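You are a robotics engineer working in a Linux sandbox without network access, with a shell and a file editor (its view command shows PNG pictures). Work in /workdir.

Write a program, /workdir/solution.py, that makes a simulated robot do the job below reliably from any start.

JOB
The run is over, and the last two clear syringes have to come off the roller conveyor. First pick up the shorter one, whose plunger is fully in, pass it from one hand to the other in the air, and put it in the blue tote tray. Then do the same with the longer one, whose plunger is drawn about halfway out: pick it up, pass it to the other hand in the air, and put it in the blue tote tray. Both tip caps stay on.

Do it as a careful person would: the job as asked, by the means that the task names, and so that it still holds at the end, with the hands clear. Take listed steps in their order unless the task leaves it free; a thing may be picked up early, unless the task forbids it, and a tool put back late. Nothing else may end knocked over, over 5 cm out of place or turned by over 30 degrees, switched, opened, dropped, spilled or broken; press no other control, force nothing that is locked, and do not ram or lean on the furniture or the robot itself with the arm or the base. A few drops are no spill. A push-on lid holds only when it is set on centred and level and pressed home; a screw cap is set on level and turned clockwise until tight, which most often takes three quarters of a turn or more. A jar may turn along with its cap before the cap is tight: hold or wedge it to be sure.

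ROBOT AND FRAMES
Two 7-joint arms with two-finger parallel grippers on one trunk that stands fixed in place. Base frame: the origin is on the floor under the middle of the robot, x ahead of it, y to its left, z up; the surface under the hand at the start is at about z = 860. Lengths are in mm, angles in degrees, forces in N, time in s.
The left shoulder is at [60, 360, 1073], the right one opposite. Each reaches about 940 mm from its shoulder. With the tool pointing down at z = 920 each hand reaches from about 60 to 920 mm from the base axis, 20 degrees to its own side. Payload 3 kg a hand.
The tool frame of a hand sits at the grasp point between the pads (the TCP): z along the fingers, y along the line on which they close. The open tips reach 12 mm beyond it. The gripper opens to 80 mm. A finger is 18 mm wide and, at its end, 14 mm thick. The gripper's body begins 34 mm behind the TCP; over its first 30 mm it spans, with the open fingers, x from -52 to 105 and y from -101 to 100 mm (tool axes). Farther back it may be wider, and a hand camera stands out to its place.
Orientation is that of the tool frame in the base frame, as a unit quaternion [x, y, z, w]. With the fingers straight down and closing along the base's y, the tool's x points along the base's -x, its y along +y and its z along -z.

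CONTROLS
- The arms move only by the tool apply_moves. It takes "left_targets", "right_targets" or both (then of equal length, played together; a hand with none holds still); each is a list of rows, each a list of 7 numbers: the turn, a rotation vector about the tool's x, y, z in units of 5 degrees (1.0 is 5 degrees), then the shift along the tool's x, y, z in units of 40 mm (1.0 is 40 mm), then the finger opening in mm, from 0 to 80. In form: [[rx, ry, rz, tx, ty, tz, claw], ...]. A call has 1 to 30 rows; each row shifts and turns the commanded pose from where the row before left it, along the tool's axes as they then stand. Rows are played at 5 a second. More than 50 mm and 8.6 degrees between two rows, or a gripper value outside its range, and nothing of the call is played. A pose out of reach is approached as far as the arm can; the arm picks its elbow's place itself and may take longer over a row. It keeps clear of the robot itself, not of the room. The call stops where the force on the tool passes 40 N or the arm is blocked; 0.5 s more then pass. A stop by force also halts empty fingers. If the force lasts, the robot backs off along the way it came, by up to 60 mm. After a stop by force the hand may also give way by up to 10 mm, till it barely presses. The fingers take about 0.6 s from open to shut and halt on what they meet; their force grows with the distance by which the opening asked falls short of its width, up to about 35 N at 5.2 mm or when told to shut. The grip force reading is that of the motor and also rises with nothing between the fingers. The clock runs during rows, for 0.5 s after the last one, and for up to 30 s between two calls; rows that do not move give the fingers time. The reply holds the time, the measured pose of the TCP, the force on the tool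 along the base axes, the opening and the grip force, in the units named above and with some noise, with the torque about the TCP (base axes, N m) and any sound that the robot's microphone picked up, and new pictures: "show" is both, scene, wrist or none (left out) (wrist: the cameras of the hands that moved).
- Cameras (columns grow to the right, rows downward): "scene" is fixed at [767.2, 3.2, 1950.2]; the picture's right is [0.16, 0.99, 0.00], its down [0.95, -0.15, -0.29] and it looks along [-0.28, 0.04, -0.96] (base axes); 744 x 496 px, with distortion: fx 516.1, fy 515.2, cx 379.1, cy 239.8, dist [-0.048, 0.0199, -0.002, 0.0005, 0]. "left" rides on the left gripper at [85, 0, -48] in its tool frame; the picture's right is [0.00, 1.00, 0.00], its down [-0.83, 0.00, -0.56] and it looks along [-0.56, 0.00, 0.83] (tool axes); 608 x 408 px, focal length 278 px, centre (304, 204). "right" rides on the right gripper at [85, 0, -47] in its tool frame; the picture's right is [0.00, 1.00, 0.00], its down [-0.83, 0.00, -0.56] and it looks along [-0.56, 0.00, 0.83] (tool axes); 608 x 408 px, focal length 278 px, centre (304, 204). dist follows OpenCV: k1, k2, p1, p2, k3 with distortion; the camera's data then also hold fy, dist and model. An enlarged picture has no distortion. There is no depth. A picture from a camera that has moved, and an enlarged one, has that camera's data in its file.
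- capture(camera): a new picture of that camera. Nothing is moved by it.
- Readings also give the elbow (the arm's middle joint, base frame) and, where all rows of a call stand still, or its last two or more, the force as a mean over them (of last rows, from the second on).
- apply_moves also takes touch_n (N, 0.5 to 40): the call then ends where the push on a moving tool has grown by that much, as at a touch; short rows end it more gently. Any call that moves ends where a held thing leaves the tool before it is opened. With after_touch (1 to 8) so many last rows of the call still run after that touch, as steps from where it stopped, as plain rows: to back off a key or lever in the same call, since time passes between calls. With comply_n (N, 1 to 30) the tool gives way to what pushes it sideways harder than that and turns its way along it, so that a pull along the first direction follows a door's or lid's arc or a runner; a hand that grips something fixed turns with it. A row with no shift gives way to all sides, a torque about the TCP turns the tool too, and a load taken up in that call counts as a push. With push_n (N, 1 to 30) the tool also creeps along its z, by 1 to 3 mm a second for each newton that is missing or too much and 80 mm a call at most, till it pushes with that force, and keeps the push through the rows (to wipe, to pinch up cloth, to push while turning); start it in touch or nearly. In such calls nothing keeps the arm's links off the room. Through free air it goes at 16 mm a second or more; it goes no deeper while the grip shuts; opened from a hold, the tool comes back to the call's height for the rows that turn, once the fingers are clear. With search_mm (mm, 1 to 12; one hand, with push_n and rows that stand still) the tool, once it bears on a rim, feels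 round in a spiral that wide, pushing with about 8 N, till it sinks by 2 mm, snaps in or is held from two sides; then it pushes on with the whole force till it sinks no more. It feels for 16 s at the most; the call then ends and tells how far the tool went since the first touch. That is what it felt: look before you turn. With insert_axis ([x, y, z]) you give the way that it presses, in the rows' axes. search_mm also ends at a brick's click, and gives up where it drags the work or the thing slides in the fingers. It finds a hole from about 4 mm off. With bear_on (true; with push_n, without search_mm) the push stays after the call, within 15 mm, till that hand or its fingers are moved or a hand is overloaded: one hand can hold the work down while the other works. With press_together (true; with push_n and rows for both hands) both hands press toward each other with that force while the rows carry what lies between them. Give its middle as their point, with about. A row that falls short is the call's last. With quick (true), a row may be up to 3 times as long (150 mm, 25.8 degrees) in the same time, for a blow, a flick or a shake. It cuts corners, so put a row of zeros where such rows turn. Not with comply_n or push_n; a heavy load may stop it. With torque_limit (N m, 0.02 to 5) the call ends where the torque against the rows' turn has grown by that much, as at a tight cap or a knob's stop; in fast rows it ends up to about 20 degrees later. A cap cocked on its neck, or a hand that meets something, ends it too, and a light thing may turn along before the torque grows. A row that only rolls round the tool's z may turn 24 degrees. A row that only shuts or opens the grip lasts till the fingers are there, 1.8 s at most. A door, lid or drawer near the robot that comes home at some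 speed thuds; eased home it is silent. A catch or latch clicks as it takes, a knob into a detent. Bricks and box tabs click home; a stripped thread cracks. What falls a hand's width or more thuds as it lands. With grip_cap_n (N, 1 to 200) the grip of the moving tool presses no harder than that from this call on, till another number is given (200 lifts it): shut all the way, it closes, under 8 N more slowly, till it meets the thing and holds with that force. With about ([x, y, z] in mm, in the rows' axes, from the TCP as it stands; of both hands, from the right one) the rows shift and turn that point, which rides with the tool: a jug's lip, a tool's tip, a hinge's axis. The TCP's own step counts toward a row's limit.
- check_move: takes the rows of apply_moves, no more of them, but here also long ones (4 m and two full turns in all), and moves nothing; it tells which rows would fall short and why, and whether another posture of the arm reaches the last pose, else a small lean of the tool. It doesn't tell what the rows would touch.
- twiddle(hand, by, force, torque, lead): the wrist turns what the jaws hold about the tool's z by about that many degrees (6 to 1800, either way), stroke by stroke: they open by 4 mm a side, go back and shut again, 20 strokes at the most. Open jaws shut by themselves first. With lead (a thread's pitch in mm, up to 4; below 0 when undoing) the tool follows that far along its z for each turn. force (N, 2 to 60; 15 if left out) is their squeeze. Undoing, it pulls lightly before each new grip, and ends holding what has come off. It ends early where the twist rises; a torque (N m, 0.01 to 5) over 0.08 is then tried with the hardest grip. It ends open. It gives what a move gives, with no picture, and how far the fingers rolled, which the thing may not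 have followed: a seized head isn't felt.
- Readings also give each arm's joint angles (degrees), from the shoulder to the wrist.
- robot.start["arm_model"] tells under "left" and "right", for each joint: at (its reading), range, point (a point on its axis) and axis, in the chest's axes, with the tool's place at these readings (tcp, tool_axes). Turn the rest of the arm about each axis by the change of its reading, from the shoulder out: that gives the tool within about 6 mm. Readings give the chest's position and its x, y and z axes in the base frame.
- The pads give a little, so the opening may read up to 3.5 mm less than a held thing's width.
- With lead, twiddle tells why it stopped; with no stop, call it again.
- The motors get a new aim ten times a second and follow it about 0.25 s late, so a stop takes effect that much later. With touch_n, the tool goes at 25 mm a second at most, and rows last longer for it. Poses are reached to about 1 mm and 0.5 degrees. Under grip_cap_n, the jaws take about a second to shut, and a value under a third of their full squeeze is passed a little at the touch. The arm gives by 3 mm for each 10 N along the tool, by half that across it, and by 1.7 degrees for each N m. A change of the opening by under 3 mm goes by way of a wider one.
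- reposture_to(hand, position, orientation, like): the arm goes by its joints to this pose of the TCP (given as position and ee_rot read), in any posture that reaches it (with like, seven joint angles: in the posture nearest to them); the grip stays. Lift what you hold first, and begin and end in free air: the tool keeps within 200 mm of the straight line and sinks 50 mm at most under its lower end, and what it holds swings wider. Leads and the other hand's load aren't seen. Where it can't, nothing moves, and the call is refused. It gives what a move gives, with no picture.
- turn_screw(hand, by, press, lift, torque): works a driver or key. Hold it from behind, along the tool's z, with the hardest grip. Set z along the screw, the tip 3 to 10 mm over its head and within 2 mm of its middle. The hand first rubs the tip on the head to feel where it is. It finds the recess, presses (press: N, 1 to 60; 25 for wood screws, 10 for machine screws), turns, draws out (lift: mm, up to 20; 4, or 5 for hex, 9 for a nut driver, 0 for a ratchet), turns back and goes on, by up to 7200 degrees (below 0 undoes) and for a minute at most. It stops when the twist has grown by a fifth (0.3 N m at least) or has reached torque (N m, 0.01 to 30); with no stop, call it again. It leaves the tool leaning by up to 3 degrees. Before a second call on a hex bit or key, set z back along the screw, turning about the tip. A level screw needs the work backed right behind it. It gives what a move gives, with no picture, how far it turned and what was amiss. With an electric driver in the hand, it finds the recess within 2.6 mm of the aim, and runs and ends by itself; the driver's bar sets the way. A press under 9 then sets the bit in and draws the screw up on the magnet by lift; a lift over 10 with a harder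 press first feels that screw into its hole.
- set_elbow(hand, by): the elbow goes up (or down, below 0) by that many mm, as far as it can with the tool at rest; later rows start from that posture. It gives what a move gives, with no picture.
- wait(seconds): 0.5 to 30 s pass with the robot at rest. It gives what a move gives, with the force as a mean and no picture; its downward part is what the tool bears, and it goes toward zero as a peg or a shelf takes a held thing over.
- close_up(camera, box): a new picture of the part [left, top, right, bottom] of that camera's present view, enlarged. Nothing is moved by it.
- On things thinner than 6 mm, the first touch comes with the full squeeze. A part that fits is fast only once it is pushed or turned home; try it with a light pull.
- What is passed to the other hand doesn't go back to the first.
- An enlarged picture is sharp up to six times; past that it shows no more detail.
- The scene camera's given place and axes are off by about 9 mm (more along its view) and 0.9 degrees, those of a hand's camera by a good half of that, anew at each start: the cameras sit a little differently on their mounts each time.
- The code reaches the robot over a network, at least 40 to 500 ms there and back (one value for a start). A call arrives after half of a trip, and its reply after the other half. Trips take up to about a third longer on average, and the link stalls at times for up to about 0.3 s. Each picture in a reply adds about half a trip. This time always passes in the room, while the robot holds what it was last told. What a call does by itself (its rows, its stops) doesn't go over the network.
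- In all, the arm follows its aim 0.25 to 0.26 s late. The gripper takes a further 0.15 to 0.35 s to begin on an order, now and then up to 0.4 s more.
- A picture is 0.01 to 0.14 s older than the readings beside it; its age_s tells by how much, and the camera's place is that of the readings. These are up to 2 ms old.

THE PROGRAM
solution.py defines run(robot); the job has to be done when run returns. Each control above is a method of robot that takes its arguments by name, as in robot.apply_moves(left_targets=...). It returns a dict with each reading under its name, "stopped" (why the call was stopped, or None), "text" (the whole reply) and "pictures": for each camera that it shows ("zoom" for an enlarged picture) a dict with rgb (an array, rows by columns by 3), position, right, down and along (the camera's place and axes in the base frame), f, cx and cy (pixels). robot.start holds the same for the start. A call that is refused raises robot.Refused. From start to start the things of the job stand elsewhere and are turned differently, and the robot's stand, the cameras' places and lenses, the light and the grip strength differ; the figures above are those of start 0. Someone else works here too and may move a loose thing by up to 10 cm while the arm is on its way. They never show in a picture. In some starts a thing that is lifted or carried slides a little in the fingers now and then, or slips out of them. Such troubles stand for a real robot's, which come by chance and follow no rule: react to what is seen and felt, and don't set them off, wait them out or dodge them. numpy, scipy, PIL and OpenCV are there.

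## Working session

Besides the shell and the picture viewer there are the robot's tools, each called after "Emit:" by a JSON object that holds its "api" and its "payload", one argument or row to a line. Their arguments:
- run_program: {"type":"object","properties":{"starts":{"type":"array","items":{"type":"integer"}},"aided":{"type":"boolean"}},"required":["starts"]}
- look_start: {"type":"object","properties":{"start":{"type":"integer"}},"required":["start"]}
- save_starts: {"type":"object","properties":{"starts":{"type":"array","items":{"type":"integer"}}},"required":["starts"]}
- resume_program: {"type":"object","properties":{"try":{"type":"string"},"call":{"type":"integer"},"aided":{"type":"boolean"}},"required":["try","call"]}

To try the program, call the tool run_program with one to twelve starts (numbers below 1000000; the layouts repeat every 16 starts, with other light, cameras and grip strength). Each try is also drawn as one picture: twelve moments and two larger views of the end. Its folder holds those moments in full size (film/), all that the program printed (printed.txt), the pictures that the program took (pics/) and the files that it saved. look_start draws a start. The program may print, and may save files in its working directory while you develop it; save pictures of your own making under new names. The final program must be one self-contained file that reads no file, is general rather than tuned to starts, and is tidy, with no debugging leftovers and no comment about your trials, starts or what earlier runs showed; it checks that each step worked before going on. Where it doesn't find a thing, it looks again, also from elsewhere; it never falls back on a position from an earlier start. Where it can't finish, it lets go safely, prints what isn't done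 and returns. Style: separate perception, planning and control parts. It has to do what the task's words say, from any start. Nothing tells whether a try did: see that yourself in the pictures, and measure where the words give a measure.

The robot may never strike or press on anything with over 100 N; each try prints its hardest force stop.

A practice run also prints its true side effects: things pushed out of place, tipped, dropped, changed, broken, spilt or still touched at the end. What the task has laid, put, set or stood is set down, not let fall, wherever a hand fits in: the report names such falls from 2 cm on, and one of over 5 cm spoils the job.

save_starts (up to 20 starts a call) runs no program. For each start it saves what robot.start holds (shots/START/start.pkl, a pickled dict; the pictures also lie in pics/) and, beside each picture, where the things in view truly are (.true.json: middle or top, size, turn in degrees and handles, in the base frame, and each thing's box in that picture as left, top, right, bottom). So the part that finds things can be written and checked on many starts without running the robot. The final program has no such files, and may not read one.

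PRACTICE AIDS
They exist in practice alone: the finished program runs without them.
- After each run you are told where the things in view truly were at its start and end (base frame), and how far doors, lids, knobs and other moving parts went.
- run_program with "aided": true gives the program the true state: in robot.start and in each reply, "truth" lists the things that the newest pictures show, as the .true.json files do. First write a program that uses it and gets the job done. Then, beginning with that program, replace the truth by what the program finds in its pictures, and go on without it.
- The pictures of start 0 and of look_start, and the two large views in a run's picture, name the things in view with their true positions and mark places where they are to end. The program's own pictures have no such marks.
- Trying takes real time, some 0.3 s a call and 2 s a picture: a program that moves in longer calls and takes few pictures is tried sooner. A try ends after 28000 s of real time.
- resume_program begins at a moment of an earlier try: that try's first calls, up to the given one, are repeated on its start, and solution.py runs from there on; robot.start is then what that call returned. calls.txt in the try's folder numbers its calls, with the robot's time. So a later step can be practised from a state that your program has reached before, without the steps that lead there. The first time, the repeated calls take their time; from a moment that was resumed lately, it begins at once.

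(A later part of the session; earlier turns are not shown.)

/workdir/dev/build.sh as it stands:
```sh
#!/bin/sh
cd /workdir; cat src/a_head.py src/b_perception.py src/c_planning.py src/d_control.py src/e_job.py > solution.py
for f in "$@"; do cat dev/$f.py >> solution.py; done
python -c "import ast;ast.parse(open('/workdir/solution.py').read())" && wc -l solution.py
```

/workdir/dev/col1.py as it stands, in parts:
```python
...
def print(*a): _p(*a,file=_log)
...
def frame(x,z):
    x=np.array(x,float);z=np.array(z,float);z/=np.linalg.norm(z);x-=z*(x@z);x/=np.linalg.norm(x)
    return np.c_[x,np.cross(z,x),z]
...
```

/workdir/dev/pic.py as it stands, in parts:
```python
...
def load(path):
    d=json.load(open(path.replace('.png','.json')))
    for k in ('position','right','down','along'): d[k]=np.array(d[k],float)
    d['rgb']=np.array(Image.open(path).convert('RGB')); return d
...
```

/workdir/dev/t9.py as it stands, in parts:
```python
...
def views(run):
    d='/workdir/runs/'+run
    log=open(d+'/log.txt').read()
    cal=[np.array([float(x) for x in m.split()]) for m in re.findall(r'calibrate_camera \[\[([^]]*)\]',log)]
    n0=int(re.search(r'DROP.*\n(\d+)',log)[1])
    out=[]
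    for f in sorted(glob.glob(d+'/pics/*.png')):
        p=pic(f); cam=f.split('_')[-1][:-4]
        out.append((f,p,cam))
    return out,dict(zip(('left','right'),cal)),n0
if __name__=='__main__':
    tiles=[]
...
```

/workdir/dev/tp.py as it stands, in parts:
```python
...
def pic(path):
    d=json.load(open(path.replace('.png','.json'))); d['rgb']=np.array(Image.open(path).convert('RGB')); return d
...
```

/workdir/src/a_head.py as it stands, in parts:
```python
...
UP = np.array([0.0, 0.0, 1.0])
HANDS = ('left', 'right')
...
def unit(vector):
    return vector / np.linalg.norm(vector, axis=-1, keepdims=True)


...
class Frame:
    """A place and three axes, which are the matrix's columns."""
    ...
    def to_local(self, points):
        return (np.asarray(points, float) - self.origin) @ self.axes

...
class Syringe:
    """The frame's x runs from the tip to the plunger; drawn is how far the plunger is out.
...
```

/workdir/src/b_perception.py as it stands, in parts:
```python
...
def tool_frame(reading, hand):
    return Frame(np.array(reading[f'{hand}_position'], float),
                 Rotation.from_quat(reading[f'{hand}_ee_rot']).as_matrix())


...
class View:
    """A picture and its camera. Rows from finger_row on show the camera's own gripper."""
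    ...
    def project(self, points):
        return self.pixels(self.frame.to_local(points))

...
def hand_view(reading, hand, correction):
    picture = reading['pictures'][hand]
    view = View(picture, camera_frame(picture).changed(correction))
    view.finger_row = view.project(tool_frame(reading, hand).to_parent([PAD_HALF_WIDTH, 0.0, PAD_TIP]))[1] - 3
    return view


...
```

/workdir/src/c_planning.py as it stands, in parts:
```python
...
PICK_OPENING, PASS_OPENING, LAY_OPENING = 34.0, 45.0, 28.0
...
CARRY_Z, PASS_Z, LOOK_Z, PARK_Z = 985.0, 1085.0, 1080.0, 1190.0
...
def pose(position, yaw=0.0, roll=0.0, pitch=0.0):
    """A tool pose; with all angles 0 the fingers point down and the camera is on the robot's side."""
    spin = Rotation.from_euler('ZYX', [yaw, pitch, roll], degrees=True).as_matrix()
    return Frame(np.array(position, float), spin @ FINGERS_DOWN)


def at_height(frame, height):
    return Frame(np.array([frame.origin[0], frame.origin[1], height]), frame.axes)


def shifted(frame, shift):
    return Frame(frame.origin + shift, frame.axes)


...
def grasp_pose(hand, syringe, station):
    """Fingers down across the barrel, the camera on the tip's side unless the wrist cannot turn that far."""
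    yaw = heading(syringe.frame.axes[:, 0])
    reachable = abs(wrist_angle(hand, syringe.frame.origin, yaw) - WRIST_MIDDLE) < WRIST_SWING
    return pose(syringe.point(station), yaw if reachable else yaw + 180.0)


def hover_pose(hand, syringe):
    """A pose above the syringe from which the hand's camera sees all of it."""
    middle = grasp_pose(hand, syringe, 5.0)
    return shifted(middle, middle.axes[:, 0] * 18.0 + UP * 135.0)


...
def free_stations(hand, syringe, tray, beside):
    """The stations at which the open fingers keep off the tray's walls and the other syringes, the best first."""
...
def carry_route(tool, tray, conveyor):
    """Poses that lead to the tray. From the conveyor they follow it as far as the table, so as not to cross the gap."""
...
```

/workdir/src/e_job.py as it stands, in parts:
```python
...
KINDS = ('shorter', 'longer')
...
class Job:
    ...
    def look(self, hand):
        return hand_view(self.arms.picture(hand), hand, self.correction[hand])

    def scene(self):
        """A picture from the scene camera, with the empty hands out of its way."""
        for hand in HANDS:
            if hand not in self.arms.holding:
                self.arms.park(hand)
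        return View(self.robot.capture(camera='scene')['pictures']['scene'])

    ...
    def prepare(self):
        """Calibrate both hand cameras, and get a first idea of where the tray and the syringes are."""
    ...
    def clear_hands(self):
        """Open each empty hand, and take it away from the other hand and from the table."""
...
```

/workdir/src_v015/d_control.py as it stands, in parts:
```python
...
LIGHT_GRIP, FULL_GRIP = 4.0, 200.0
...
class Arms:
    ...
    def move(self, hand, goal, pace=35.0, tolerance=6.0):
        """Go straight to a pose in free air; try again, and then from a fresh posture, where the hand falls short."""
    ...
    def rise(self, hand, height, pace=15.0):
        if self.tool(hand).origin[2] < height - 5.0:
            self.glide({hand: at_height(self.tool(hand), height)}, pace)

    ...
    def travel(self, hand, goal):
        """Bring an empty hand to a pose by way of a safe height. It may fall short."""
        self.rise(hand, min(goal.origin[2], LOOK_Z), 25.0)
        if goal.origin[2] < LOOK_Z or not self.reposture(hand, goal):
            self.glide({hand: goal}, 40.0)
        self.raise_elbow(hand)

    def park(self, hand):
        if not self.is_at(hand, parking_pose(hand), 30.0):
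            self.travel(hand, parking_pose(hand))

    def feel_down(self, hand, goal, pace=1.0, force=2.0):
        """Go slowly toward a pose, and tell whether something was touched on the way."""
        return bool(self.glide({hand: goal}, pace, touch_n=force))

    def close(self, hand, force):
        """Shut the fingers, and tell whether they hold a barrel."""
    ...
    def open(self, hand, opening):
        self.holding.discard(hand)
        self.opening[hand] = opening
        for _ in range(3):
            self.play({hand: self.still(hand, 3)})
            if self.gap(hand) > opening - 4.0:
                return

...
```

Emit:
{"api": "run_program", "payload": {
  "starts": [0,1,3,9],
  "aided": true
}}

```text
start 0: the program ran to its end; ended at 269 s after 79 calls; force stops 0; side effects: none; picture: runs/017_start0/film.png
truly, at the start (base frame, mm): syringe middle [735.0, -281.0, 890.0], turned 45.0 degrees; blue tote tray middle [479.0, 257.0, 883.0], turned 58.0 degrees; syringe middle [623.0, -394.0, 890.0], turned -135.0 degrees; batch card middle [658.0, 162.0, 860.0], turned 139.0 degrees; tip cap middle [688.0, -234.0, 891.0], turned 45.0 degrees; conveyor emergency stop middle [786.0, 232.0, 951.0], slid to 0.0 (shut 0.0, open 8.0); speed dial middle [844.0, 193.0, 933.0], turned to 50.0 degrees (shut 0.0, open 100.0); syringe plunger middle [750.0, -296.0, 890.0], slid to -0.0 (shut 0.0, open 66.0); tip cap middle [577.0, -347.0, 890.0], turned -135.0 degrees
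truly, at the end (base frame, mm): syringe middle [714.0, -60.0, 880.0], turned 62.0 degrees; blue tote tray middle [479.0, 257.0, 883.0], turned 58.0 degrees; syringe middle [623.0, -394.0, 890.0], turned -135.0 degrees; tip cap middle [577.0, -347.0, 890.0], turned -135.0 degrees; roller chain middle [606.0, -399.0, 879.0], slid to -0.0 (shut -4.0, open 36.0); syringe plunger middle [663.0, -433.0, 890.0], slid to 35.0 (shut 0.0, open 66.0)
truly, parts that move: conveyor emergency stop slides from 0 (shut) to 8 (open) mm: 0 at the start, 0 to 0 on the way, 0 at the end; speed dial turns from 0 (shut) to 100 (open) degrees: 50 at the start, 50 to 50 on the way, 50 at the end; syringe plunger slides from 0 (shut) to 66 (open) mm: -0 at the start, -0 to 35 on the way, 35 at the end; roller chain slides from -4 (shut) to 36 (open) mm: -0 at the start, -0 to -0 on the way, -0 at the end; conveyor start button slides from 0 (shut) to 4 (open) mm: -0 at the start, -0 to -0 on the way, -0 at the end; conveyor stop button slides from 0 (shut) to 4 (open) mm: -0 at the start, -0 to -0 on the way, -0 at the end; jog button slides from 0 (shut) to 4 (open) mm: -0 at the start, -0 to -0 on the way, -0 at the end; counter zero button slides from 0 (shut) to 4 (open) mm: -0 at the start, -0 to -0 on the way, -0 at the end
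The shorter syringe: it slipped out of the right hand; trying again.
Stopped: it was not found within reach.
Not done: the shorter syringe has not been passed over and put in the tray.
Not done: the longer syringe has not been passed over and put in the tray.

start 1: the program ran to its end; ended at 240 s after 73 calls; force stops 0; side effects: none; picture: runs/017_start1/film.png
truly, at the start (base frame, mm): syringe middle [664.0, -351.0, 890.0], turned 45.0 degrees; blue tote tray middle [363.0, 136.0, 883.0], turned -60.0 degrees; syringe middle [553.0, -465.0, 890.0], turned -135.0 degrees; conveyor emergency stop middle [716.0, 161.0, 951.0], slid to 0.0 (shut 0.0, open 8.0); kitchen scale tare button middle [662.0, 414.0, 879.0], slid to -0.0 (shut 0.0, open 2.0); kitchen scale middle [640.0, 315.0, 869.0], turned 135.0 degrees; speed dial middle [773.0, 122.0, 933.0], turned to 50.0 degrees (shut 0.0, open 100.0); batch card middle [575.0, 104.0, 860.0], turned 139.0 degrees; tip cap middle [617.0, -305.0, 891.0], turned 45.0 degrees; line main switch middle [781.0, 226.0, 932.0], turned to 90.0 degrees (shut 0.0, open 90.0); counter zero button middle [822.0, 194.0, 929.0], slid to -0.0 (shut 0.0, open 4.0); jog button middle [851.0, 164.0, 929.0], slid to -0.0 (shut 0.0, open 4.0); conveyor stop button middle [881.0, 134.0, 929.0], slid to -0.0 (shut 0.0, open 4.0); conveyor start button middle [911.0, 105.0, 929.0], slid to -0.0 (shut 0.0, open 4.0)
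truly, at the end (base frame, mm): syringe middle [543.0, -53.0, 871.0], turned 66.0 degrees; blue tote tray middle [363.0, 136.0, 883.0], turned -60.0 degrees; syringe middle [553.0, -465.0, 890.0], turned -135.0 degrees; tip cap middle [506.0, -418.0, 890.0], turned -135.0 degrees; roller chain middle [535.0, -470.0, 879.0], slid to -0.0 (shut -4.0, open 36.0); syringe plunger middle [592.0, -504.0, 890.0], slid to 35.0 (shut 0.0, open 66.0); kitchen scale tare button middle [662.0, 414.0, 879.0], slid to -0.0 (shut 0.0, open 2.0); kitchen scale middle [640.0, 315.0, 869.0], turned 135.0 degrees
truly, parts that move: conveyor emergency stop slides from 0 (shut) to 8 (open) mm: 0 at the start, 0 to 0 on the way, 0 at the end; kitchen scale tare button slides from 0 (shut) to 2 (open) mm: -0 at the start, -0 to -0 on the way, -0 at the end; speed dial turns from 0 (shut) to 100 (open) degrees: 50 at the start, 50 to 50 on the way, 50 at the end; line main switch turns from 0 (shut) to 90 (open) degrees: 90 at the start, 90 to 90 on the way, 90 at the end; counter zero button slides from 0 (shut) to 4 (open) mm: -0 at the start, -0 to -0 on the way, -0 at the end; jog button slides from 0 (shut) to 4 (open) mm: -0 at the start, -0 to -0 on the way, -0 at the end; conveyor stop button slides from 0 (shut) to 4 (open) mm: -0 at the start, -0 to -0 on the way, -0 at the end; conveyor start button slides from 0 (shut) to 4 (open) mm: -0 at the start, -0 to -0 on the way, -0 at the end
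The shorter syringe: it slipped out of the right hand; trying again.
Stopped: it was not found within reach.
Not done: the shorter syringe has not been passed over and put in the tray.
Not done: the longer syringe has not been passed over and put in the tray.

start 3: the program ran to its end; ended at 324 s after 113 calls; force stops 0; side effects: none; picture: runs/017_start3/film.png
truly, at the start (base frame, mm): syringe middle [699.0, -387.0, 890.0], turned 45.0 degrees; blue tote tray middle [520.0, -18.0, 883.0], turned -38.0 degrees; syringe middle [588.0, -500.0, 890.0], turned -135.0 degrees; tip cap middle [653.0, -340.0, 891.0], turned 45.0 degrees; conveyor emergency stop middle [751.0, 126.0, 951.0], slid to 0.0 (shut 0.0, open 8.0); kitchen scale middle [675.0, 279.0, 869.0], turned 135.0 degrees; tip cap middle [541.0, -453.0, 890.0], turned -135.0 degrees; syringe plunger middle [714.0, -402.0, 890.0], slid to -0.0 (shut 0.0, open 66.0); line main switch middle [816.0, 191.0, 932.0], turned to 90.0 degrees (shut 0.0, open 90.0); speed dial middle [808.0, 87.0, 933.0], turned to 50.0 degrees (shut 0.0, open 100.0); kitchen scale tare button middle [697.0, 379.0, 879.0], slid to -0.0 (shut 0.0, open 2.0); roller chain middle [571.0, -505.0, 879.0], slid to -0.0 (shut -4.0, open 36.0); counter zero button middle [857.0, 158.0, 929.0], slid to -0.0 (shut 0.0, open 4.0); batch card middle [711.0, 11.0, 860.0], turned 139.0 degrees; syringe plunger middle [628.0, -540.0, 890.0], slid to 35.0 (shut 0.0, open 66.0); jog button middle [887.0, 129.0, 929.0], slid to -0.0 (shut 0.0, open 4.0)
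truly, at the end (base frame, mm): syringe middle [486.0, -6.0, 875.0], turned 144.0 degrees; blue tote tray middle [520.0, -18.0, 883.0], turned -38.0 degrees; syringe middle [547.0, -25.0, 875.0], turned -40.0 degrees; roller chain middle [571.0, -505.0, 879.0], slid to -0.0 (shut -4.0, open 36.0); kitchen scale tare button middle [697.0, 379.0, 879.0], slid to -0.0 (shut 0.0, open 2.0)
truly, parts that move: conveyor emergency stop slides from 0 (shut) to 8 (open) mm: 0 at the start, 0 to 0 on the way, 0 at the end; syringe plunger slides from 0 (shut) to 66 (open) mm: -0 at the start, -0 to 35 on the way, -0 at the end; line main switch turns from 0 (shut) to 90 (open) degrees: 90 at the start, 90 to 90 on the way, 90 at the end; speed dial turns from 0 (shut) to 100 (open) degrees: 50 at the start, 50 to 50 on the way, 50 at the end; kitchen scale tare button slides from 0 (shut) to 2 (open) mm: -0 at the start, -0 to -0 on the way, -0 at the end; roller chain slides from -4 (shut) to 36 (open) mm: -0 at the start, -0 to -0 on the way, -0 at the end; counter zero button slides from 0 (shut) to 4 (open) mm: -0 at the start, -0 to -0 on the way, -0 at the end; jog button slides from 0 (shut) to 4 (open) mm: -0 at the start, -0 to -0 on the way, -0 at the end
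The longer syringe: it slipped out of the right hand; trying again.
The shorter syringe is in the tray, with its cap on.
The longer syringe is in the tray, with its cap on.

start 9: the program ran to its end; ended at 333 s after 103 calls; force stops 0; side effects: none; picture: runs/017_start9/film.png
truly, at the start (base frame, mm): syringe middle [770.0, -316.0, 890.0], turned 45.0 degrees; blue tote tray middle [554.0, 79.0, 883.0], turned 149.0 degrees; syringe middle [659.0, -429.0, 890.0], turned -135.0 degrees; tip cap middle [723.0, -269.0, 891.0], turned 45.0 degrees; tip cap middle [612.0, -383.0, 890.0], turned -135.0 degrees; syringe plunger middle [785.0, -331.0, 890.0], slid to -0.0 (shut 0.0, open 66.0); batch card middle [644.0, 176.0, 860.0], turned 139.0 degrees; roller chain middle [641.0, -434.0, 879.0], slid to -0.0 (shut -4.0, open 36.0); kitchen scale middle [746.0, 350.0, 869.0], turned 135.0 degrees; syringe plunger middle [698.0, -469.0, 890.0], slid to 35.0 (shut 0.0, open 66.0); kitchen scale tare button middle [768.0, 450.0, 879.0], slid to -0.0 (shut 0.0, open 2.0); conveyor emergency stop middle [822.0, 197.0, 951.0], slid to 0.0 (shut 0.0, open 8.0)
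truly, at the end (base frame, mm): syringe middle [581.0, 72.0, 875.0], turned -29.0 degrees; blue tote tray middle [554.0, 79.0, 883.0], turned 149.0 degrees; syringe middle [699.0, 65.0, 871.0], turned -56.0 degrees; roller chain middle [641.0, -434.0, 879.0], slid to -0.0 (shut -4.0, open 36.0)
truly, parts that move: syringe plunger slides from 0 (shut) to 66 (open) mm: -0 at the start, -0 to 35 on the way, -0 at the end; roller chain slides from -4 (shut) to 36 (open) mm: -0 at the start, -0 to -0 on the way, -0 at the end; kitchen scale tare button slides from 0 (shut) to 2 (open) mm: -0 at the start, -0 to -0 on the way, -0 at the end; conveyor emergency stop slides from 0 (shut) to 8 (open) mm: 0 at the start, 0 to 0 on the way, 0 at the end; speed dial turns from 0 (shut) to 100 (open) degrees: 50 at the start, 50 to 50 on the way, 50 at the end; conveyor start button slides from 0 (shut) to 4 (open) mm: -0 at the start, -0 to -0 on the way, -0 at the end; line main switch turns from 0 (shut) to 90 (open) degrees: 90 at the start, 90 to 90 on the way, 90 at the end; counter zero button slides from 0 (shut) to 4 (open) mm: -0 at the start, -0 to -0 on the way, -0 at the end
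The longer syringe: it slipped out of the right hand; trying again.
Stopped: it was not found within reach.
The shorter syringe is in the tray, with its cap on.
Not done: the longer syringe has not been passed over and put in the tray.
```

```bash
cd /workdir; for r in 0 1 9 3; do echo == $r; sed -E 's/ J\[.*E\[[^]]*\]//; s/ +/ /g' runs/017_start$r/log.txt | awk '/DROP/{f=1} f' | grep -E "find_changes|refit_stray|show|truth at|pick_up" | grep -v "890.0\] -135" | awk '/show/{n=$1; next} /truth/{t=t $0; next} {print n, $0, t; t=""}' | sed 's/ p0 d0 q0.00//g; s/truth at//g' | head -5 | cut -c1-230; done
```

```text
== 0
  = find_changes [<[ 733.4 -261.3 882. ] yaw138> <[ 767.4 -293.3 882. ] yaw132> <[ 701.4 -229.3 882. ] yaw144> <[ 191.4 -609.3 882. ] yaw66> <[ -76.6 -631.3 882. ] yaw0>] 
27  = refit_stray <[ 699.4 -243.1 873.7] yaw-41 p11 d22 q0.33>   [714.0, -60.0, 880.0] 62.0 102
29  = refit_stray <[ 717.6 -263.5 887. ] yaw-42 p18 d0 q0.54>   [714.0, -60.0, 880.0] 62.0 102
31  = refit_stray <[ 781.4 -295. 888.6] yaw134 p-9 d23 q0.31>   [714.0, -60.0, 880.0] 62.0 102
34  = refit_stray <[ 183.7 -574.3 894.2] yaw-121 p-0 d26 q0.07>   [714.0, -60.0, 880.0] 62.0 102
== 1
  = find_changes [<[ 643.9 -359.4 882. ] yaw132> <[ 677.9 -391.4 882. ] yaw132> <[ 611.9 -327.4 882. ] yaw144> <[521.9 -65.4 882. ] yaw156> <[479.9 -47.4 882. ] yaw150>] 
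28  = refit_stray <[552.5 -59.6 887.4] yaw-27 p14 d44 q0.11>   [543.0, -53.0, 871.0] 66.0 93
30  = refit_stray <[468.5 -34.8 869.6] yaw-23 p-15 d30 q0.03>   [543.0, -53.0, 871.0] 66.0 93
33  = refit_stray <[ 610.8 -341.2 884.3] yaw-42 p10 d19 q0.35>   [543.0, -53.0, 871.0] 66.0 93
35  = refit_stray <[ 631.5 -362. 883. ] yaw-45 p-3 d0 q0.54>   [543.0, -53.0, 871.0] 66.0 93
== 9
  = find_changes [<[583.3 85.6 882. ] yaw60> <[ 761.3 -306.4 882. ] yaw132> <[561.3 43.6 882. ] yaw66> <[ 653.3 -426.4 882. ] yaw138> <[ 623.3 -392.4 882. ] yaw138>] 
65  = refit_stray <[ 748.6 -294.6 877.5] yaw-45 p15 d0 q0.56>   [581.0, 72.0, 875.0] -29.0 93  [699.0, 65.0, 871.0] -56.0 92
67  = refit_stray <[ 627.9 -398.4 887.2] yaw-43 p10 d19 q0.36>   [581.0, 72.0, 875.0] -29.0 93  [699.0, 65.0, 871.0] -56.0 92
69  = refit_stray <[ 637.2 -407.9 879.1] yaw-45 p14 d0 q0.57>   [581.0, 72.0, 875.0] -29.0 93  [699.0, 65.0, 871.0] -56.0 92
== 3
  = find_changes [<[566.8 -4.7 882. ] yaw174> <[ 710.8 -396.7 882. ] yaw138> <[ 596.8 -514.7 882. ] yaw132> <[460.8 -44.7 882. ] yaw60> <[ 562.8 -482.7 882. ] yaw132>] 
69  = refit_stray <[537.3 -3. 893.9] yaw-180 p-22 d35 q0.52>   [486.0, -6.0, 875.0] 144.0 92  [504.0, -2.0, 891.0] -82.0 82
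72  = refit_stray <[ 682.8 -368.7 889.2] yaw-42 p15 d0 q0.59>   [486.0, -6.0, 875.0] 144.0 92  [504.0, -2.0, 891.0] -82.0 82
74  = refit_stray <[ 551.8 -463.7 880.7] yaw-45 p9 d22 q0.39>   [486.0, -6.0, 875.0] 144.0 92  [504.0, -2.0, 891.0] -82.0 82
76  = refit_stray <[ 591.1 -503.4 885.8] yaw134 p-14 d0 q0.28>   [486.0, -6.0, 875.0] 144.0 92  [504.0, -2.0, 891.0] -82.0 82
```

```bash
cd /workdir; cat > dev/t10.py <<'E'
exec(open('/workdir/dev/tp.py').read())
tiles=[]
for run,c in (('017_start0',[714,-60,880]),('017_start1',[543,-53,871]),('017_start9',[699,65,871])):
    fs=sorted(glob.glob(f'/workdir/runs/{run}/pics/*scene.png')); print([f[-13:] for f in fs])
    a,b=View(pic(fs[-2])),View(pic(fs[-1])); px=a.project(np.array(c,float))
    A,B=[cv2.GaussianBlur(pic(f)['rgb'].astype(np.float32),(0,0),0.8) for f in fs[-2:]]
    d=np.abs(np.log(B+30)-np.log(A+30)-np.median(np.log(B+30)-np.log(A+30),axis=(0,1))).max(2)
    d2=np.abs(b.whiteness-a.whiteness-np.median(b.whiteness-a.whiteness))
    row=[B,np.dstack([np.clip(d*1500,0,255)]*3),np.dstack([np.clip(d2*1500,0,255)]*3)]
    tiles.append(np.hstack([cv2.getRectSubPix(x.astype(np.uint8),(330,230),(float(px[0])-40,float(px[1]))) for x in row]))
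Image.fromarray(np.vstack(tiles)).save('/tmp/m.png')
E
python dev/t10.py
```

```text
['000_scene.png', '005_scene.png', '034_scene.png']
['000_scene.png', '005_scene.png', '034_scene.png']
['000_scene.png', '006_scene.png', '085_scene.png']
```

View /tmp/m.png

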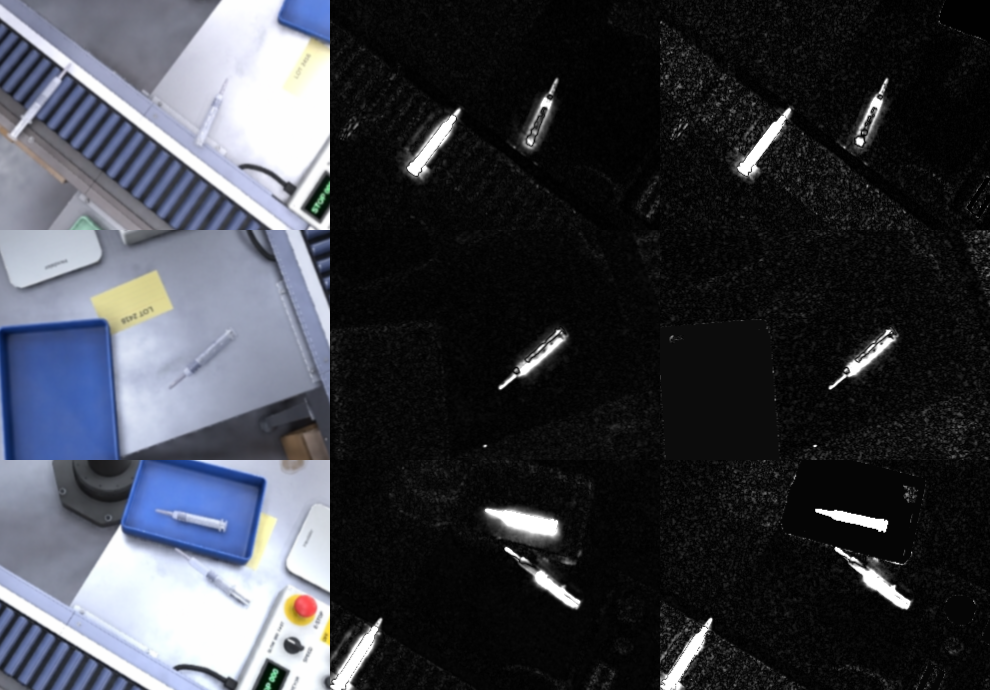

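```bash
cd /workdir; cat > dev/ds.py <<'E'
# dataset of hand pictures with true syringe frames, from aided runs
exec(open('/workdir/dev/tp.py').read())
import re,os
def cals(d):
    log=open(d+'/log.txt').read()
    return dict(zip(HANDS,[np.array([float(x) for x in m.split()]) for m in re.findall(r'calibrate_camera \[\[([^]]*)\]',log)]))
def shots(d,after_drop=True):
    log=open(d+'/log.txt').read(); cal=cals(d)
    m=re.search(r'DROP.*\n(\d+)',log); n0=int(m[1]) if m and after_drop else 0
    files=[f for f in sorted(glob.glob(d+'/pics/*.png')) if not os.path.basename(f).startswith('000')]
    for f in sorted(glob.glob(d+'/r*.pkl')):
        n=int(f[-7:-4]); r=pickle.load(open(f,'rb'))
        if n<=n0: continue
        for h in HANDS:
            T=tool_frame(r,h)
            for g in files:
                if g.endswith(h+'.png'):
                    j=json.load(open(g.replace('.png','.json')))
                    if np.linalg.norm(T.to_local(j['position'])-[85,0,-47])<6 and abs(j.get('time_s',r['clock'])-r['clock'])<0.3:
                        r2=dict(r,pictures={h:pic(g)}); yield n,g,hand_view(r2,h,cal[h]),r2,h; break
def frames(r):
    out=[]
    for t in r.get('truth',[]):
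        if t['name']=='syringe':
            y,ti=np.radians(t['yaw']),np.radians(t['tilt'])
            out.append((np.array(t['centre']),t['yaw'],t['tilt']))
    return out
if __name__=='__main__':
    tiles=[]
    for d,ns in (('/workdir/runs/017_start1',(28,)),('/workdir/runs/017_start3',(69,))):
        for n,g,v,r,h in shots(d):
            if n in ns:
                print(g,frames(r),json.load(open(g.replace('.png','.json'))).keys())
                rgb=r['pictures'][h]['rgb']
                tiles.append(rgb)
    Image.fromarray(np.hstack(tiles)).save('/tmp/m.png')
E
python dev/ds.py
```

```text
Traceback (most recent call last):
  File "/workdir/dev/ds.py", line 31, in <module>
    for n,g,v,r,h in shots(d):
                     ~~~~~^^^
  File "/workdir/dev/ds.py", line 15, in shots
    T=tool_frame(r,h)
  File "<string>", line 114, in tool_frame
KeyError: 'left_position'
```

View /tmp/m.png

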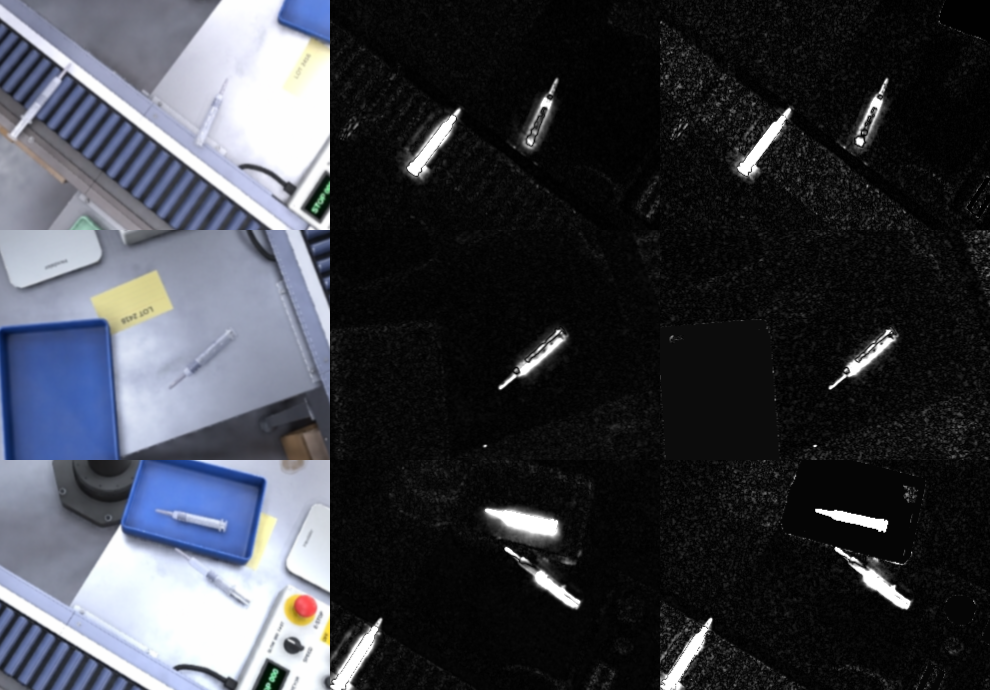

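```bash
cd /workdir; cat > dev/collect.py <<'E'


import pickle
def true_syringes(r):
    T=r['truth']; out=[]
    for t in T:
        if t['name']!='syringe': continue
        c=np.array(t['centre']); y,ti=np.radians(t['yaw']+90),np.radians(t['tilt']-90)
        ax=None
        for u in T:
            d=np.array(u['centre'])-c; n=np.linalg.norm(d)
            if u['name']=='tip cap' and 60<n<72: ax=-d/n; break
        if ax is None:
            for u in T:
                d=np.array(u['centre'])-c; n=np.linalg.norm(d)
                if u['name']=='syringe plunger' and (17<n<25 or 52<n<60) and abs(d[:2]@[np.cos(y),np.sin(y)])>0.85*n: ax=d/n; break
        if ax is None: ax=np.array([np.cos(y),np.sin(y),0.0]); sure=False
        else: sure=True
        side=unit(np.cross(UP,ax)); out.append((Frame(c,np.column_stack([ax,side,np.cross(ax,side)])),sure))
    return out
def run(robot):
    job=Job(robot); job.prepare(); arms=job.arms; hand='right'
    rng=np.random.default_rng(int(abs(robot.start['left_position'][0])*10))
    places={k:job.sighted[k].frame.origin if k in job.sighted else None for k in KINDS}
    r=robot.capture(camera='scene'); first=r['pictures']['scene']; ts=sorted(true_syringes(r),key=lambda t:-t[0].origin[0])
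    if len(ts)<2: ts=sorted(true_syringes(robot.start),key=lambda t:-t[0].origin[0])
    cur={'shorter':ts[0][0],'longer':ts[1][0]}; data=[]
    conveyor=np.cross(UP,cur['shorter'].axes[:,0]); home=cur['shorter'].origin
    def nearest(r,o):
        ts=true_syringes(r)
        return min(ts,key=lambda t:np.linalg.norm(t[0].origin-o)) if ts else (None,False)
    def pack(f): return (f.origin,f.axes)
    for i in range(11):
        kind=KINDS[(i//3)%2]; sy=Syringe(cur[kind],35.0*(kind=='longer'),1.0); rec={'kind':kind,'i':i}
        if i and data and data[-1].get('next') and data[-1]['next'][0]==kind: rec['scene']=data[-1]['next'][1]
        try:
            arms.opening[hand]=PICK_OPENING
            for k in range(2):
                arms.travel(hand,shifted(hover_pose(hand,sy),rng.normal(0,1,3)*[12,12,5])); v=job.look(hand)
                f,sure=nearest(arms.reading,sy.frame.origin)
                turned=f.axes[:,0]@sy.frame.axes[:,0]<0.8
                if sure: sy=replace(sy,frame=f)
                if not(sure and turned): break
            rec['hover']=(arms.reading['pictures'][hand],pack(v.frame),pack(sy.frame),sure)
            st=(free_stations(hand,sy,job.tray,[Syringe(cur[k],20.0,1.0) for k in KINDS if k!=kind]) or [None])[0]
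            if st is None: data.append(rec); print(i,'no room'); continue
            g=grasp_pose(hand,sy,st); arms.move(hand,shifted(g,UP*70),20.0); arms.feel_down(hand,shifted(g,UP*36+rng.normal(0,2,3)),5.0,4.0); v=job.look(hand)
            rec['near']=(arms.reading['pictures'][hand],pack(v.frame),pack(sy.frame),sure); data.append(rec)
            arms.move(hand,shifted(g,UP*28),8.0,2.0); arms.feel_down(hand,shifted(g,UP*-2.5))
            if not arms.close(hand,FULL_GRIP): print(i,'missed'); arms.open(hand,34.0); arms.rise(hand,CARRY_Z); continue
            arms.rise(hand,CARRY_Z,10.0)
            a=carry_route(at_height(pose(home),CARRY_Z),job.tray,conveyor)[0].origin; b=job.tray.frame.origin
            p=a+(b-a)*rng.uniform(0.05,0.65)+conveyor*np.sign(conveyor[0])*rng.uniform(10,60); p[2]=CARRY_Z
            goal=pose(p,rng.uniform(-70,50)); arms.move(hand,goal,25.0,30.0); arms.move(hand,at_height(goal,945.0),25.0,30.0); arms.open(hand,34.0)
            arms.park(hand); r=robot.capture(camera='scene'); f,sure=nearest(r,p*[1,1,0]+[0,0,875])
            if f is None or np.linalg.norm(f.origin-cur[[k for k in KINDS if k!=kind][0]].origin)<8: print(i,'lost'); break
            cur[kind]=f; rec['next']=(kind,(r['pictures']['scene'],pack(f),sure))
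        except Setback as e: print(i,e); job.clear_hands()
    pickle.dump((first,data),open('collected.pkl','wb'))
E
dev/build.sh collect
```

```text
1234 solution.py
```

Emit:
{"api": "run_program", "payload": {
  "starts": [0,1,10,14],
  "aided": true
}}

```text
start 0: the program ran to its end; ended at 144 s after 62 calls; force stops 0; side effects: syringe on the floor; syringe/cap on the floor; picture: runs/018_start0/film.png
truly, at the start (base frame, mm): syringe middle [735.0, -281.0, 890.0], turned 45.0 degrees; blue tote tray middle [479.0, 257.0, 883.0], turned 58.0 degrees; syringe middle [623.0, -394.0, 890.0], turned -135.0 degrees; batch card middle [658.0, 162.0, 860.0], turned 139.0 degrees; tip cap middle [688.0, -234.0, 891.0], turned 45.0 degrees; conveyor emergency stop middle [786.0, 232.0, 951.0], slid to 0.0 (shut 0.0, open 8.0); speed dial middle [844.0, 193.0, 933.0], turned to 50.0 degrees (shut 0.0, open 100.0); syringe plunger middle [750.0, -296.0, 890.0], slid to -0.0 (shut 0.0, open 66.0); tip cap middle [577.0, -347.0, 890.0], turned -135.0 degrees
truly, at the end (base frame, mm): syringe middle [284.0, -58.0, 11.0], turned -49.0 degrees; blue tote tray middle [479.0, 257.0, 883.0], turned 58.0 degrees; syringe middle [623.0, -394.0, 890.0], turned -135.0 degrees; tip cap middle [577.0, -347.0, 890.0], turned -135.0 degrees; roller chain middle [606.0, -399.0, 879.0], slid to -0.0 (shut -4.0, open 36.0); syringe plunger middle [663.0, -433.0, 890.0], slid to 35.0 (shut 0.0, open 66.0)
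truly, parts that move: conveyor emergency stop slides from 0 (shut) to 8 (open) mm: 0 at the start, 0 to 0 on the way, 0 at the end; speed dial turns from 0 (shut) to 100 (open) degrees: 50 at the start, 50 to 50 on the way, 50 at the end; syringe plunger slides from 0 (shut) to 66 (open) mm: -0 at the start, -0 to 35 on the way, 35 at the end; roller chain slides from -4 (shut) to 36 (open) mm: -0 at the start, -0 to -0 on the way, -0 at the end; line main switch turns from 0 (shut) to 90 (open) degrees: 90 at the start, 90 to 90 on the way, 90 at the end; counter zero button slides from 0 (shut) to 4 (open) mm: -0 at the start, -0 to -0 on the way, -0 at the end; jog button slides from 0 (shut) to 4 (open) mm: -0 at the start, -0 to -0 on the way, -0 at the end; conveyor stop button slides from 0 (shut) to 4 (open) mm: -0 at the start, -0 to -0 on the way, -0 at the end
2 lost

start 1: the program ran to its end; ended at 402 s after 177 calls; force stops 0; side effects: none; picture: runs/018_start1/film.png
truly, at the start (base frame, mm): syringe middle [664.0, -351.0, 890.0], turned 45.0 degrees; blue tote tray middle [363.0, 136.0, 883.0], turned -60.0 degrees; syringe middle [553.0, -465.0, 890.0], turned -135.0 degrees; conveyor emergency stop middle [716.0, 161.0, 951.0], slid to 0.0 (shut 0.0, open 8.0); kitchen scale tare button middle [662.0, 414.0, 879.0], slid to -0.0 (shut 0.0, open 2.0); kitchen scale middle [640.0, 315.0, 869.0], turned 135.0 degrees; speed dial middle [773.0, 122.0, 933.0], turned to 50.0 degrees (shut 0.0, open 100.0); batch card middle [575.0, 104.0, 860.0], turned 139.0 degrees; tip cap middle [617.0, -305.0, 891.0], turned 45.0 degrees; line main switch middle [781.0, 226.0, 932.0], turned to 90.0 degrees (shut 0.0, open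 90.0); counter zero button middle [822.0, 194.0, 929.0], slid to -0.0 (shut 0.0, open 4.0); jog button middle [851.0, 164.0, 929.0], slid to -0.0 (shut 0.0, open 4.0); conveyor stop button middle [881.0, 134.0, 929.0], slid to -0.0 (shut 0.0, open 4.0); conveyor start button middle [911.0, 105.0, 929.0], slid to -0.0 (shut 0.0, open 4.0)
truly, at the end (base frame, mm): syringe middle [535.0, -28.0, 871.0], turned -123.0 degrees; blue tote tray middle [363.0, 137.0, 883.0], turned -60.0 degrees; syringe middle [538.0, 120.0, 871.0], turned 126.0 degrees; roller chain middle [535.0, -470.0, 879.0], slid to -0.0 (shut -4.0, open 36.0); kitchen scale tare button middle [662.0, 414.0, 879.0], slid to -0.0 (shut 0.0, open 2.0); kitchen scale middle [640.0, 315.0, 869.0], turned 135.0 degrees
truly, parts that move: conveyor emergency stop slides from 0 (shut) to 8 (open) mm: 0 at the start, 0 to 0 on the way, 0 at the end; kitchen scale tare button slides from 0 (shut) to 2 (open) mm: -0 at the start, -0 to -0 on the way, -0 at the end; speed dial turns from 0 (shut) to 100 (open) degrees: 50 at the start, 50 to 50 on the way, 50 at the end; line main switch turns from 0 (shut) to 90 (open) degrees: 90 at the start, 90 to 90 on the way, 90 at the end; counter zero button slides from 0 (shut) to 4 (open) mm: -0 at the start, -0 to -0 on the way, -0 at the end; jog button slides from 0 (shut) to 4 (open) mm: -0 at the start, -0 to -0 on the way, -0 at the end; conveyor stop button slides from 0 (shut) to 4 (open) mm: -0 at the start, -0 to -0 on the way, -0 at the end; conveyor start button slides from 0 (shut) to 4 (open) mm: -0 at the start, -0 to -0 on the way, -0 at the end
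4 no room
5 no room

start 10: the program ran to its end; ended at 415 s after 202 calls; force stops 0; side effects: syringe on the floor; syringe/cap on the floor; picture: runs/018_start10/film.png
truly, at the start (base frame, mm): syringe middle [699.0, -316.0, 890.0], turned 45.0 degrees; blue tote tray middle [419.0, 202.0, 882.0], turned -42.0 degrees; syringe middle [588.0, -429.0, 890.0], turned -135.0 degrees; batch card middle [714.0, 35.0, 860.0], turned 139.0 degrees; conveyor emergency stop middle [751.0, 197.0, 951.0], slid to 0.0 (shut 0.0, open 8.0); kitchen scale tare button middle [697.0, 450.0, 879.0], slid to -0.0 (shut 0.0, open 2.0); speed dial middle [808.0, 158.0, 933.0], turned to 50.0 degrees (shut 0.0, open 100.0); kitchen scale middle [675.0, 350.0, 869.0], turned 135.0 degrees; tip cap middle [653.0, -269.0, 891.0], turned 45.0 degrees; line main switch middle [816.0, 262.0, 932.0], turned to 90.0 degrees (shut 0.0, open 90.0)
truly, at the end (base frame, mm): syringe middle [713.0, -171.0, 891.0], turned 115.0 degrees; blue tote tray middle [418.0, 202.0, 882.0], turned -43.0 degrees; syringe middle [434.0, -313.0, 11.0], turned -18.0 degrees; roller chain middle [571.0, -434.0, 879.0], slid to -0.0 (shut -4.0, open 36.0); kitchen scale tare button middle [697.0, 450.0, 879.0], slid to -0.0 (shut 0.0, open 2.0); kitchen scale middle [675.0, 350.0, 869.0], turned 135.0 degrees
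truly, parts that move: conveyor emergency stop slides from 0 (shut) to 8 (open) mm: 0 at the start, 0 to 0 on the way, 0 at the end; kitchen scale tare button slides from 0 (shut) to 2 (open) mm: -0 at the start, -0 to -0 on the way, -0 at the end; speed dial turns from 0 (shut) to 100 (open) degrees: 50 at the start, 50 to 50 on the way, 50 at the end; line main switch turns from 0 (shut) to 90 (open) degrees: 90 at the start, 90 to 90 on the way, 90 at the end; roller chain slides from -4 (shut) to 36 (open) mm: -0 at the start, -0 to -0 on the way, -0 at the end; syringe plunger slides from 0 (shut) to 66 (open) mm: 35 at the start, -0 to 35 on the way, -0 at the end; syringe box lid turns from 0 (shut) to 125 (open) degrees: 110.2 at the start, 110.2 to 110.2 on the way, 110.2 at the end; counter zero button slides from 0 (shut) to 4 (open) mm: -0 at the start, -0 to -0 on the way, -0 at the end

start 14: the program ran to its end; ended at 51 s after 21 calls; force stops 0; side effects: syringe on the floor; syringe/cap on the floor; picture: runs/018_start14/film.png
truly, at the start (base frame, mm): syringe middle [664.0, -351.0, 890.0], turned 45.0 degrees; blue tote tray middle [348.0, 177.0, 882.0], turned 88.0 degrees; syringe middle [553.0, -465.0, 890.0], turned -135.0 degrees; conveyor emergency stop middle [716.0, 161.0, 951.0], slid to 0.0 (shut 0.0, open 8.0); batch card middle [696.0, -17.0, 860.0], turned 139.0 degrees; speed dial middle [773.0, 122.0, 933.0], turned to 50.0 degrees (shut 0.0, open 100.0); line main switch middle [781.0, 226.0, 932.0], turned to 90.0 degrees (shut 0.0, open 90.0); tip cap middle [617.0, -305.0, 891.0], turned 45.0 degrees; counter zero button middle [822.0, 194.0, 929.0], slid to -0.0 (shut 0.0, open 4.0); jog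 button middle [851.0, 164.0, 929.0], slid to -0.0 (shut 0.0, open 4.0); kitchen scale tare button middle [662.0, 414.0, 879.0], slid to -0.0 (shut 0.0, open 2.0); kitchen scale middle [640.0, 315.0, 869.0], turned 135.0 degrees; conveyor stop button middle [881.0, 134.0, 929.0], slid to -0.0 (shut 0.0, open 4.0); conveyor start button middle [911.0, 105.0, 929.0], slid to -0.0 (shut 0.0, open 4.0)
truly, at the end (base frame, mm): syringe middle [411.0, -192.0, 11.0], turned 156.0 degrees; blue tote tray middle [348.0, 177.0, 882.0], turned 88.0 degrees; syringe middle [553.0, -465.0, 890.0], turned -135.0 degrees; tip cap middle [506.0, -418.0, 890.0], turned -135.0 degrees; roller chain middle [535.0, -470.0, 879.0], slid to -0.0 (shut -4.0, open 36.0); syringe plunger middle [592.0, -504.0, 890.0], slid to 35.0 (shut 0.0, open 66.0); kitchen scale tare button middle [662.0, 414.0, 879.0], slid to -0.0 (shut 0.0, open 2.0); kitchen scale middle [640.0, 315.0, 869.0], turned 135.0 degrees
truly, parts that move: conveyor emergency stop slides from 0 (shut) to 8 (open) mm: 0 at the start, 0 to 0 on the way, 0 at the end; speed dial turns from 0 (shut) to 100 (open) degrees: 50 at the start, 50 to 50 on the way, 50 at the end; line main switch turns from 0 (shut) to 90 (open) degrees: 90 at the start, 90 to 90 on the way, 90 at the end; counter zero button slides from 0 (shut) to 4 (open) mm: -0 at the start, -0 to -0 on the way, -0 at the end; jog button slides from 0 (shut) to 4 (open) mm: -0 at the start, -0 to -0 on the way, -0 at the end; kitchen scale tare button slides from 0 (shut) to 2 (open) mm: -0 at the start, -0 to -0 on the way, -0 at the end; conveyor stop button slides from 0 (shut) to 4 (open) mm: -0 at the start, -0 to -0 on the way, -0 at the end; conveyor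 start button slides from 0 (shut) to 4 (open) mm: -0 at the start, -0 to -0 on the way, -0 at the end
0 lost
```

```bash
cd /workdir; ls; ls dev src src_v015 runs | head -120; wc -l src/* src_v015/*; cat dev/build.sh
```

```text
dev
pics
runs
shots
solution.py
src
src_v015
start0
dev:
aided1.py
aided2.py
aided3.py
build.sh
cal.pkl
col1.py
collect.py
drop.py
ds.py
fing.pkl
fing.py
fing2.pkl
fing2.py
handeye.py
he.pkl
hook.py
j.py
lib0.py
mont.py
pic.py
short.py
t1.py
t10.py
t2.py
t3.py
t4.py
t5.py
t6.py
t7.py
t8.py
t9.py
tp.py

runs:
002_start1
003_start0
004_start0
005_start0
006_start1
006_start2
006_start3
006_start4
006_start5
006_start6
006_start7
006_start8
007_start0
007_start8
008_start10
008_start11
008_start12
008_start13
008_start14
008_start15
008_start16
008_start17
008_start18
008_start19
008_start20
008_start9
009_start0
009_start13
009_start3
009_start6
009_start7
009_start9
010_start13
010_start6
011_start12
011_start15
011_start21
011_start30
012_start12
012_start15
013_start12
013_start15
013_start37
013_start46
014_start0
014_start1
014_start2
014_start3
014_start4
014_start5
014_start6
014_start7
015_start100
015_start101
015_start102
015_start103
015_start104
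015_start105
015_start106
015_start107
015_start108
015_start109
015_start110
015_start111
016_start0
016_start1
016_start14
016_start9
017_start0
017_start1
017_start3
017_start9
018_start0
018_start1
018_start10
018_start14

src:
a_head.py
b_perception.py
c_planning.py
d_control.py
e_job.py

src_v015:
   106 src/a_head.py
   385 src/b_perception.py
   204 src/c_planning.py
   143 src/d_control.py
   337 src/e_job.py
   102 src_v015/a_head.py
   360 src_v015/b_perception.py
   186 src_v015/c_planning.py
   143 src_v015/d_control.py
   302 src_v015/e_job.py
  2268 total
#!/bin/sh
cd /workdir; cat src/a_head.py src/b_perception.py src/c_planning.py src/d_control.py src/e_job.py > solution.py
for f in "$@"; do cat dev/$f.py >> solution.py; done
python -c "import ast;ast.parse(open('/workdir/solution.py').read())" && wc -l solution.py
```

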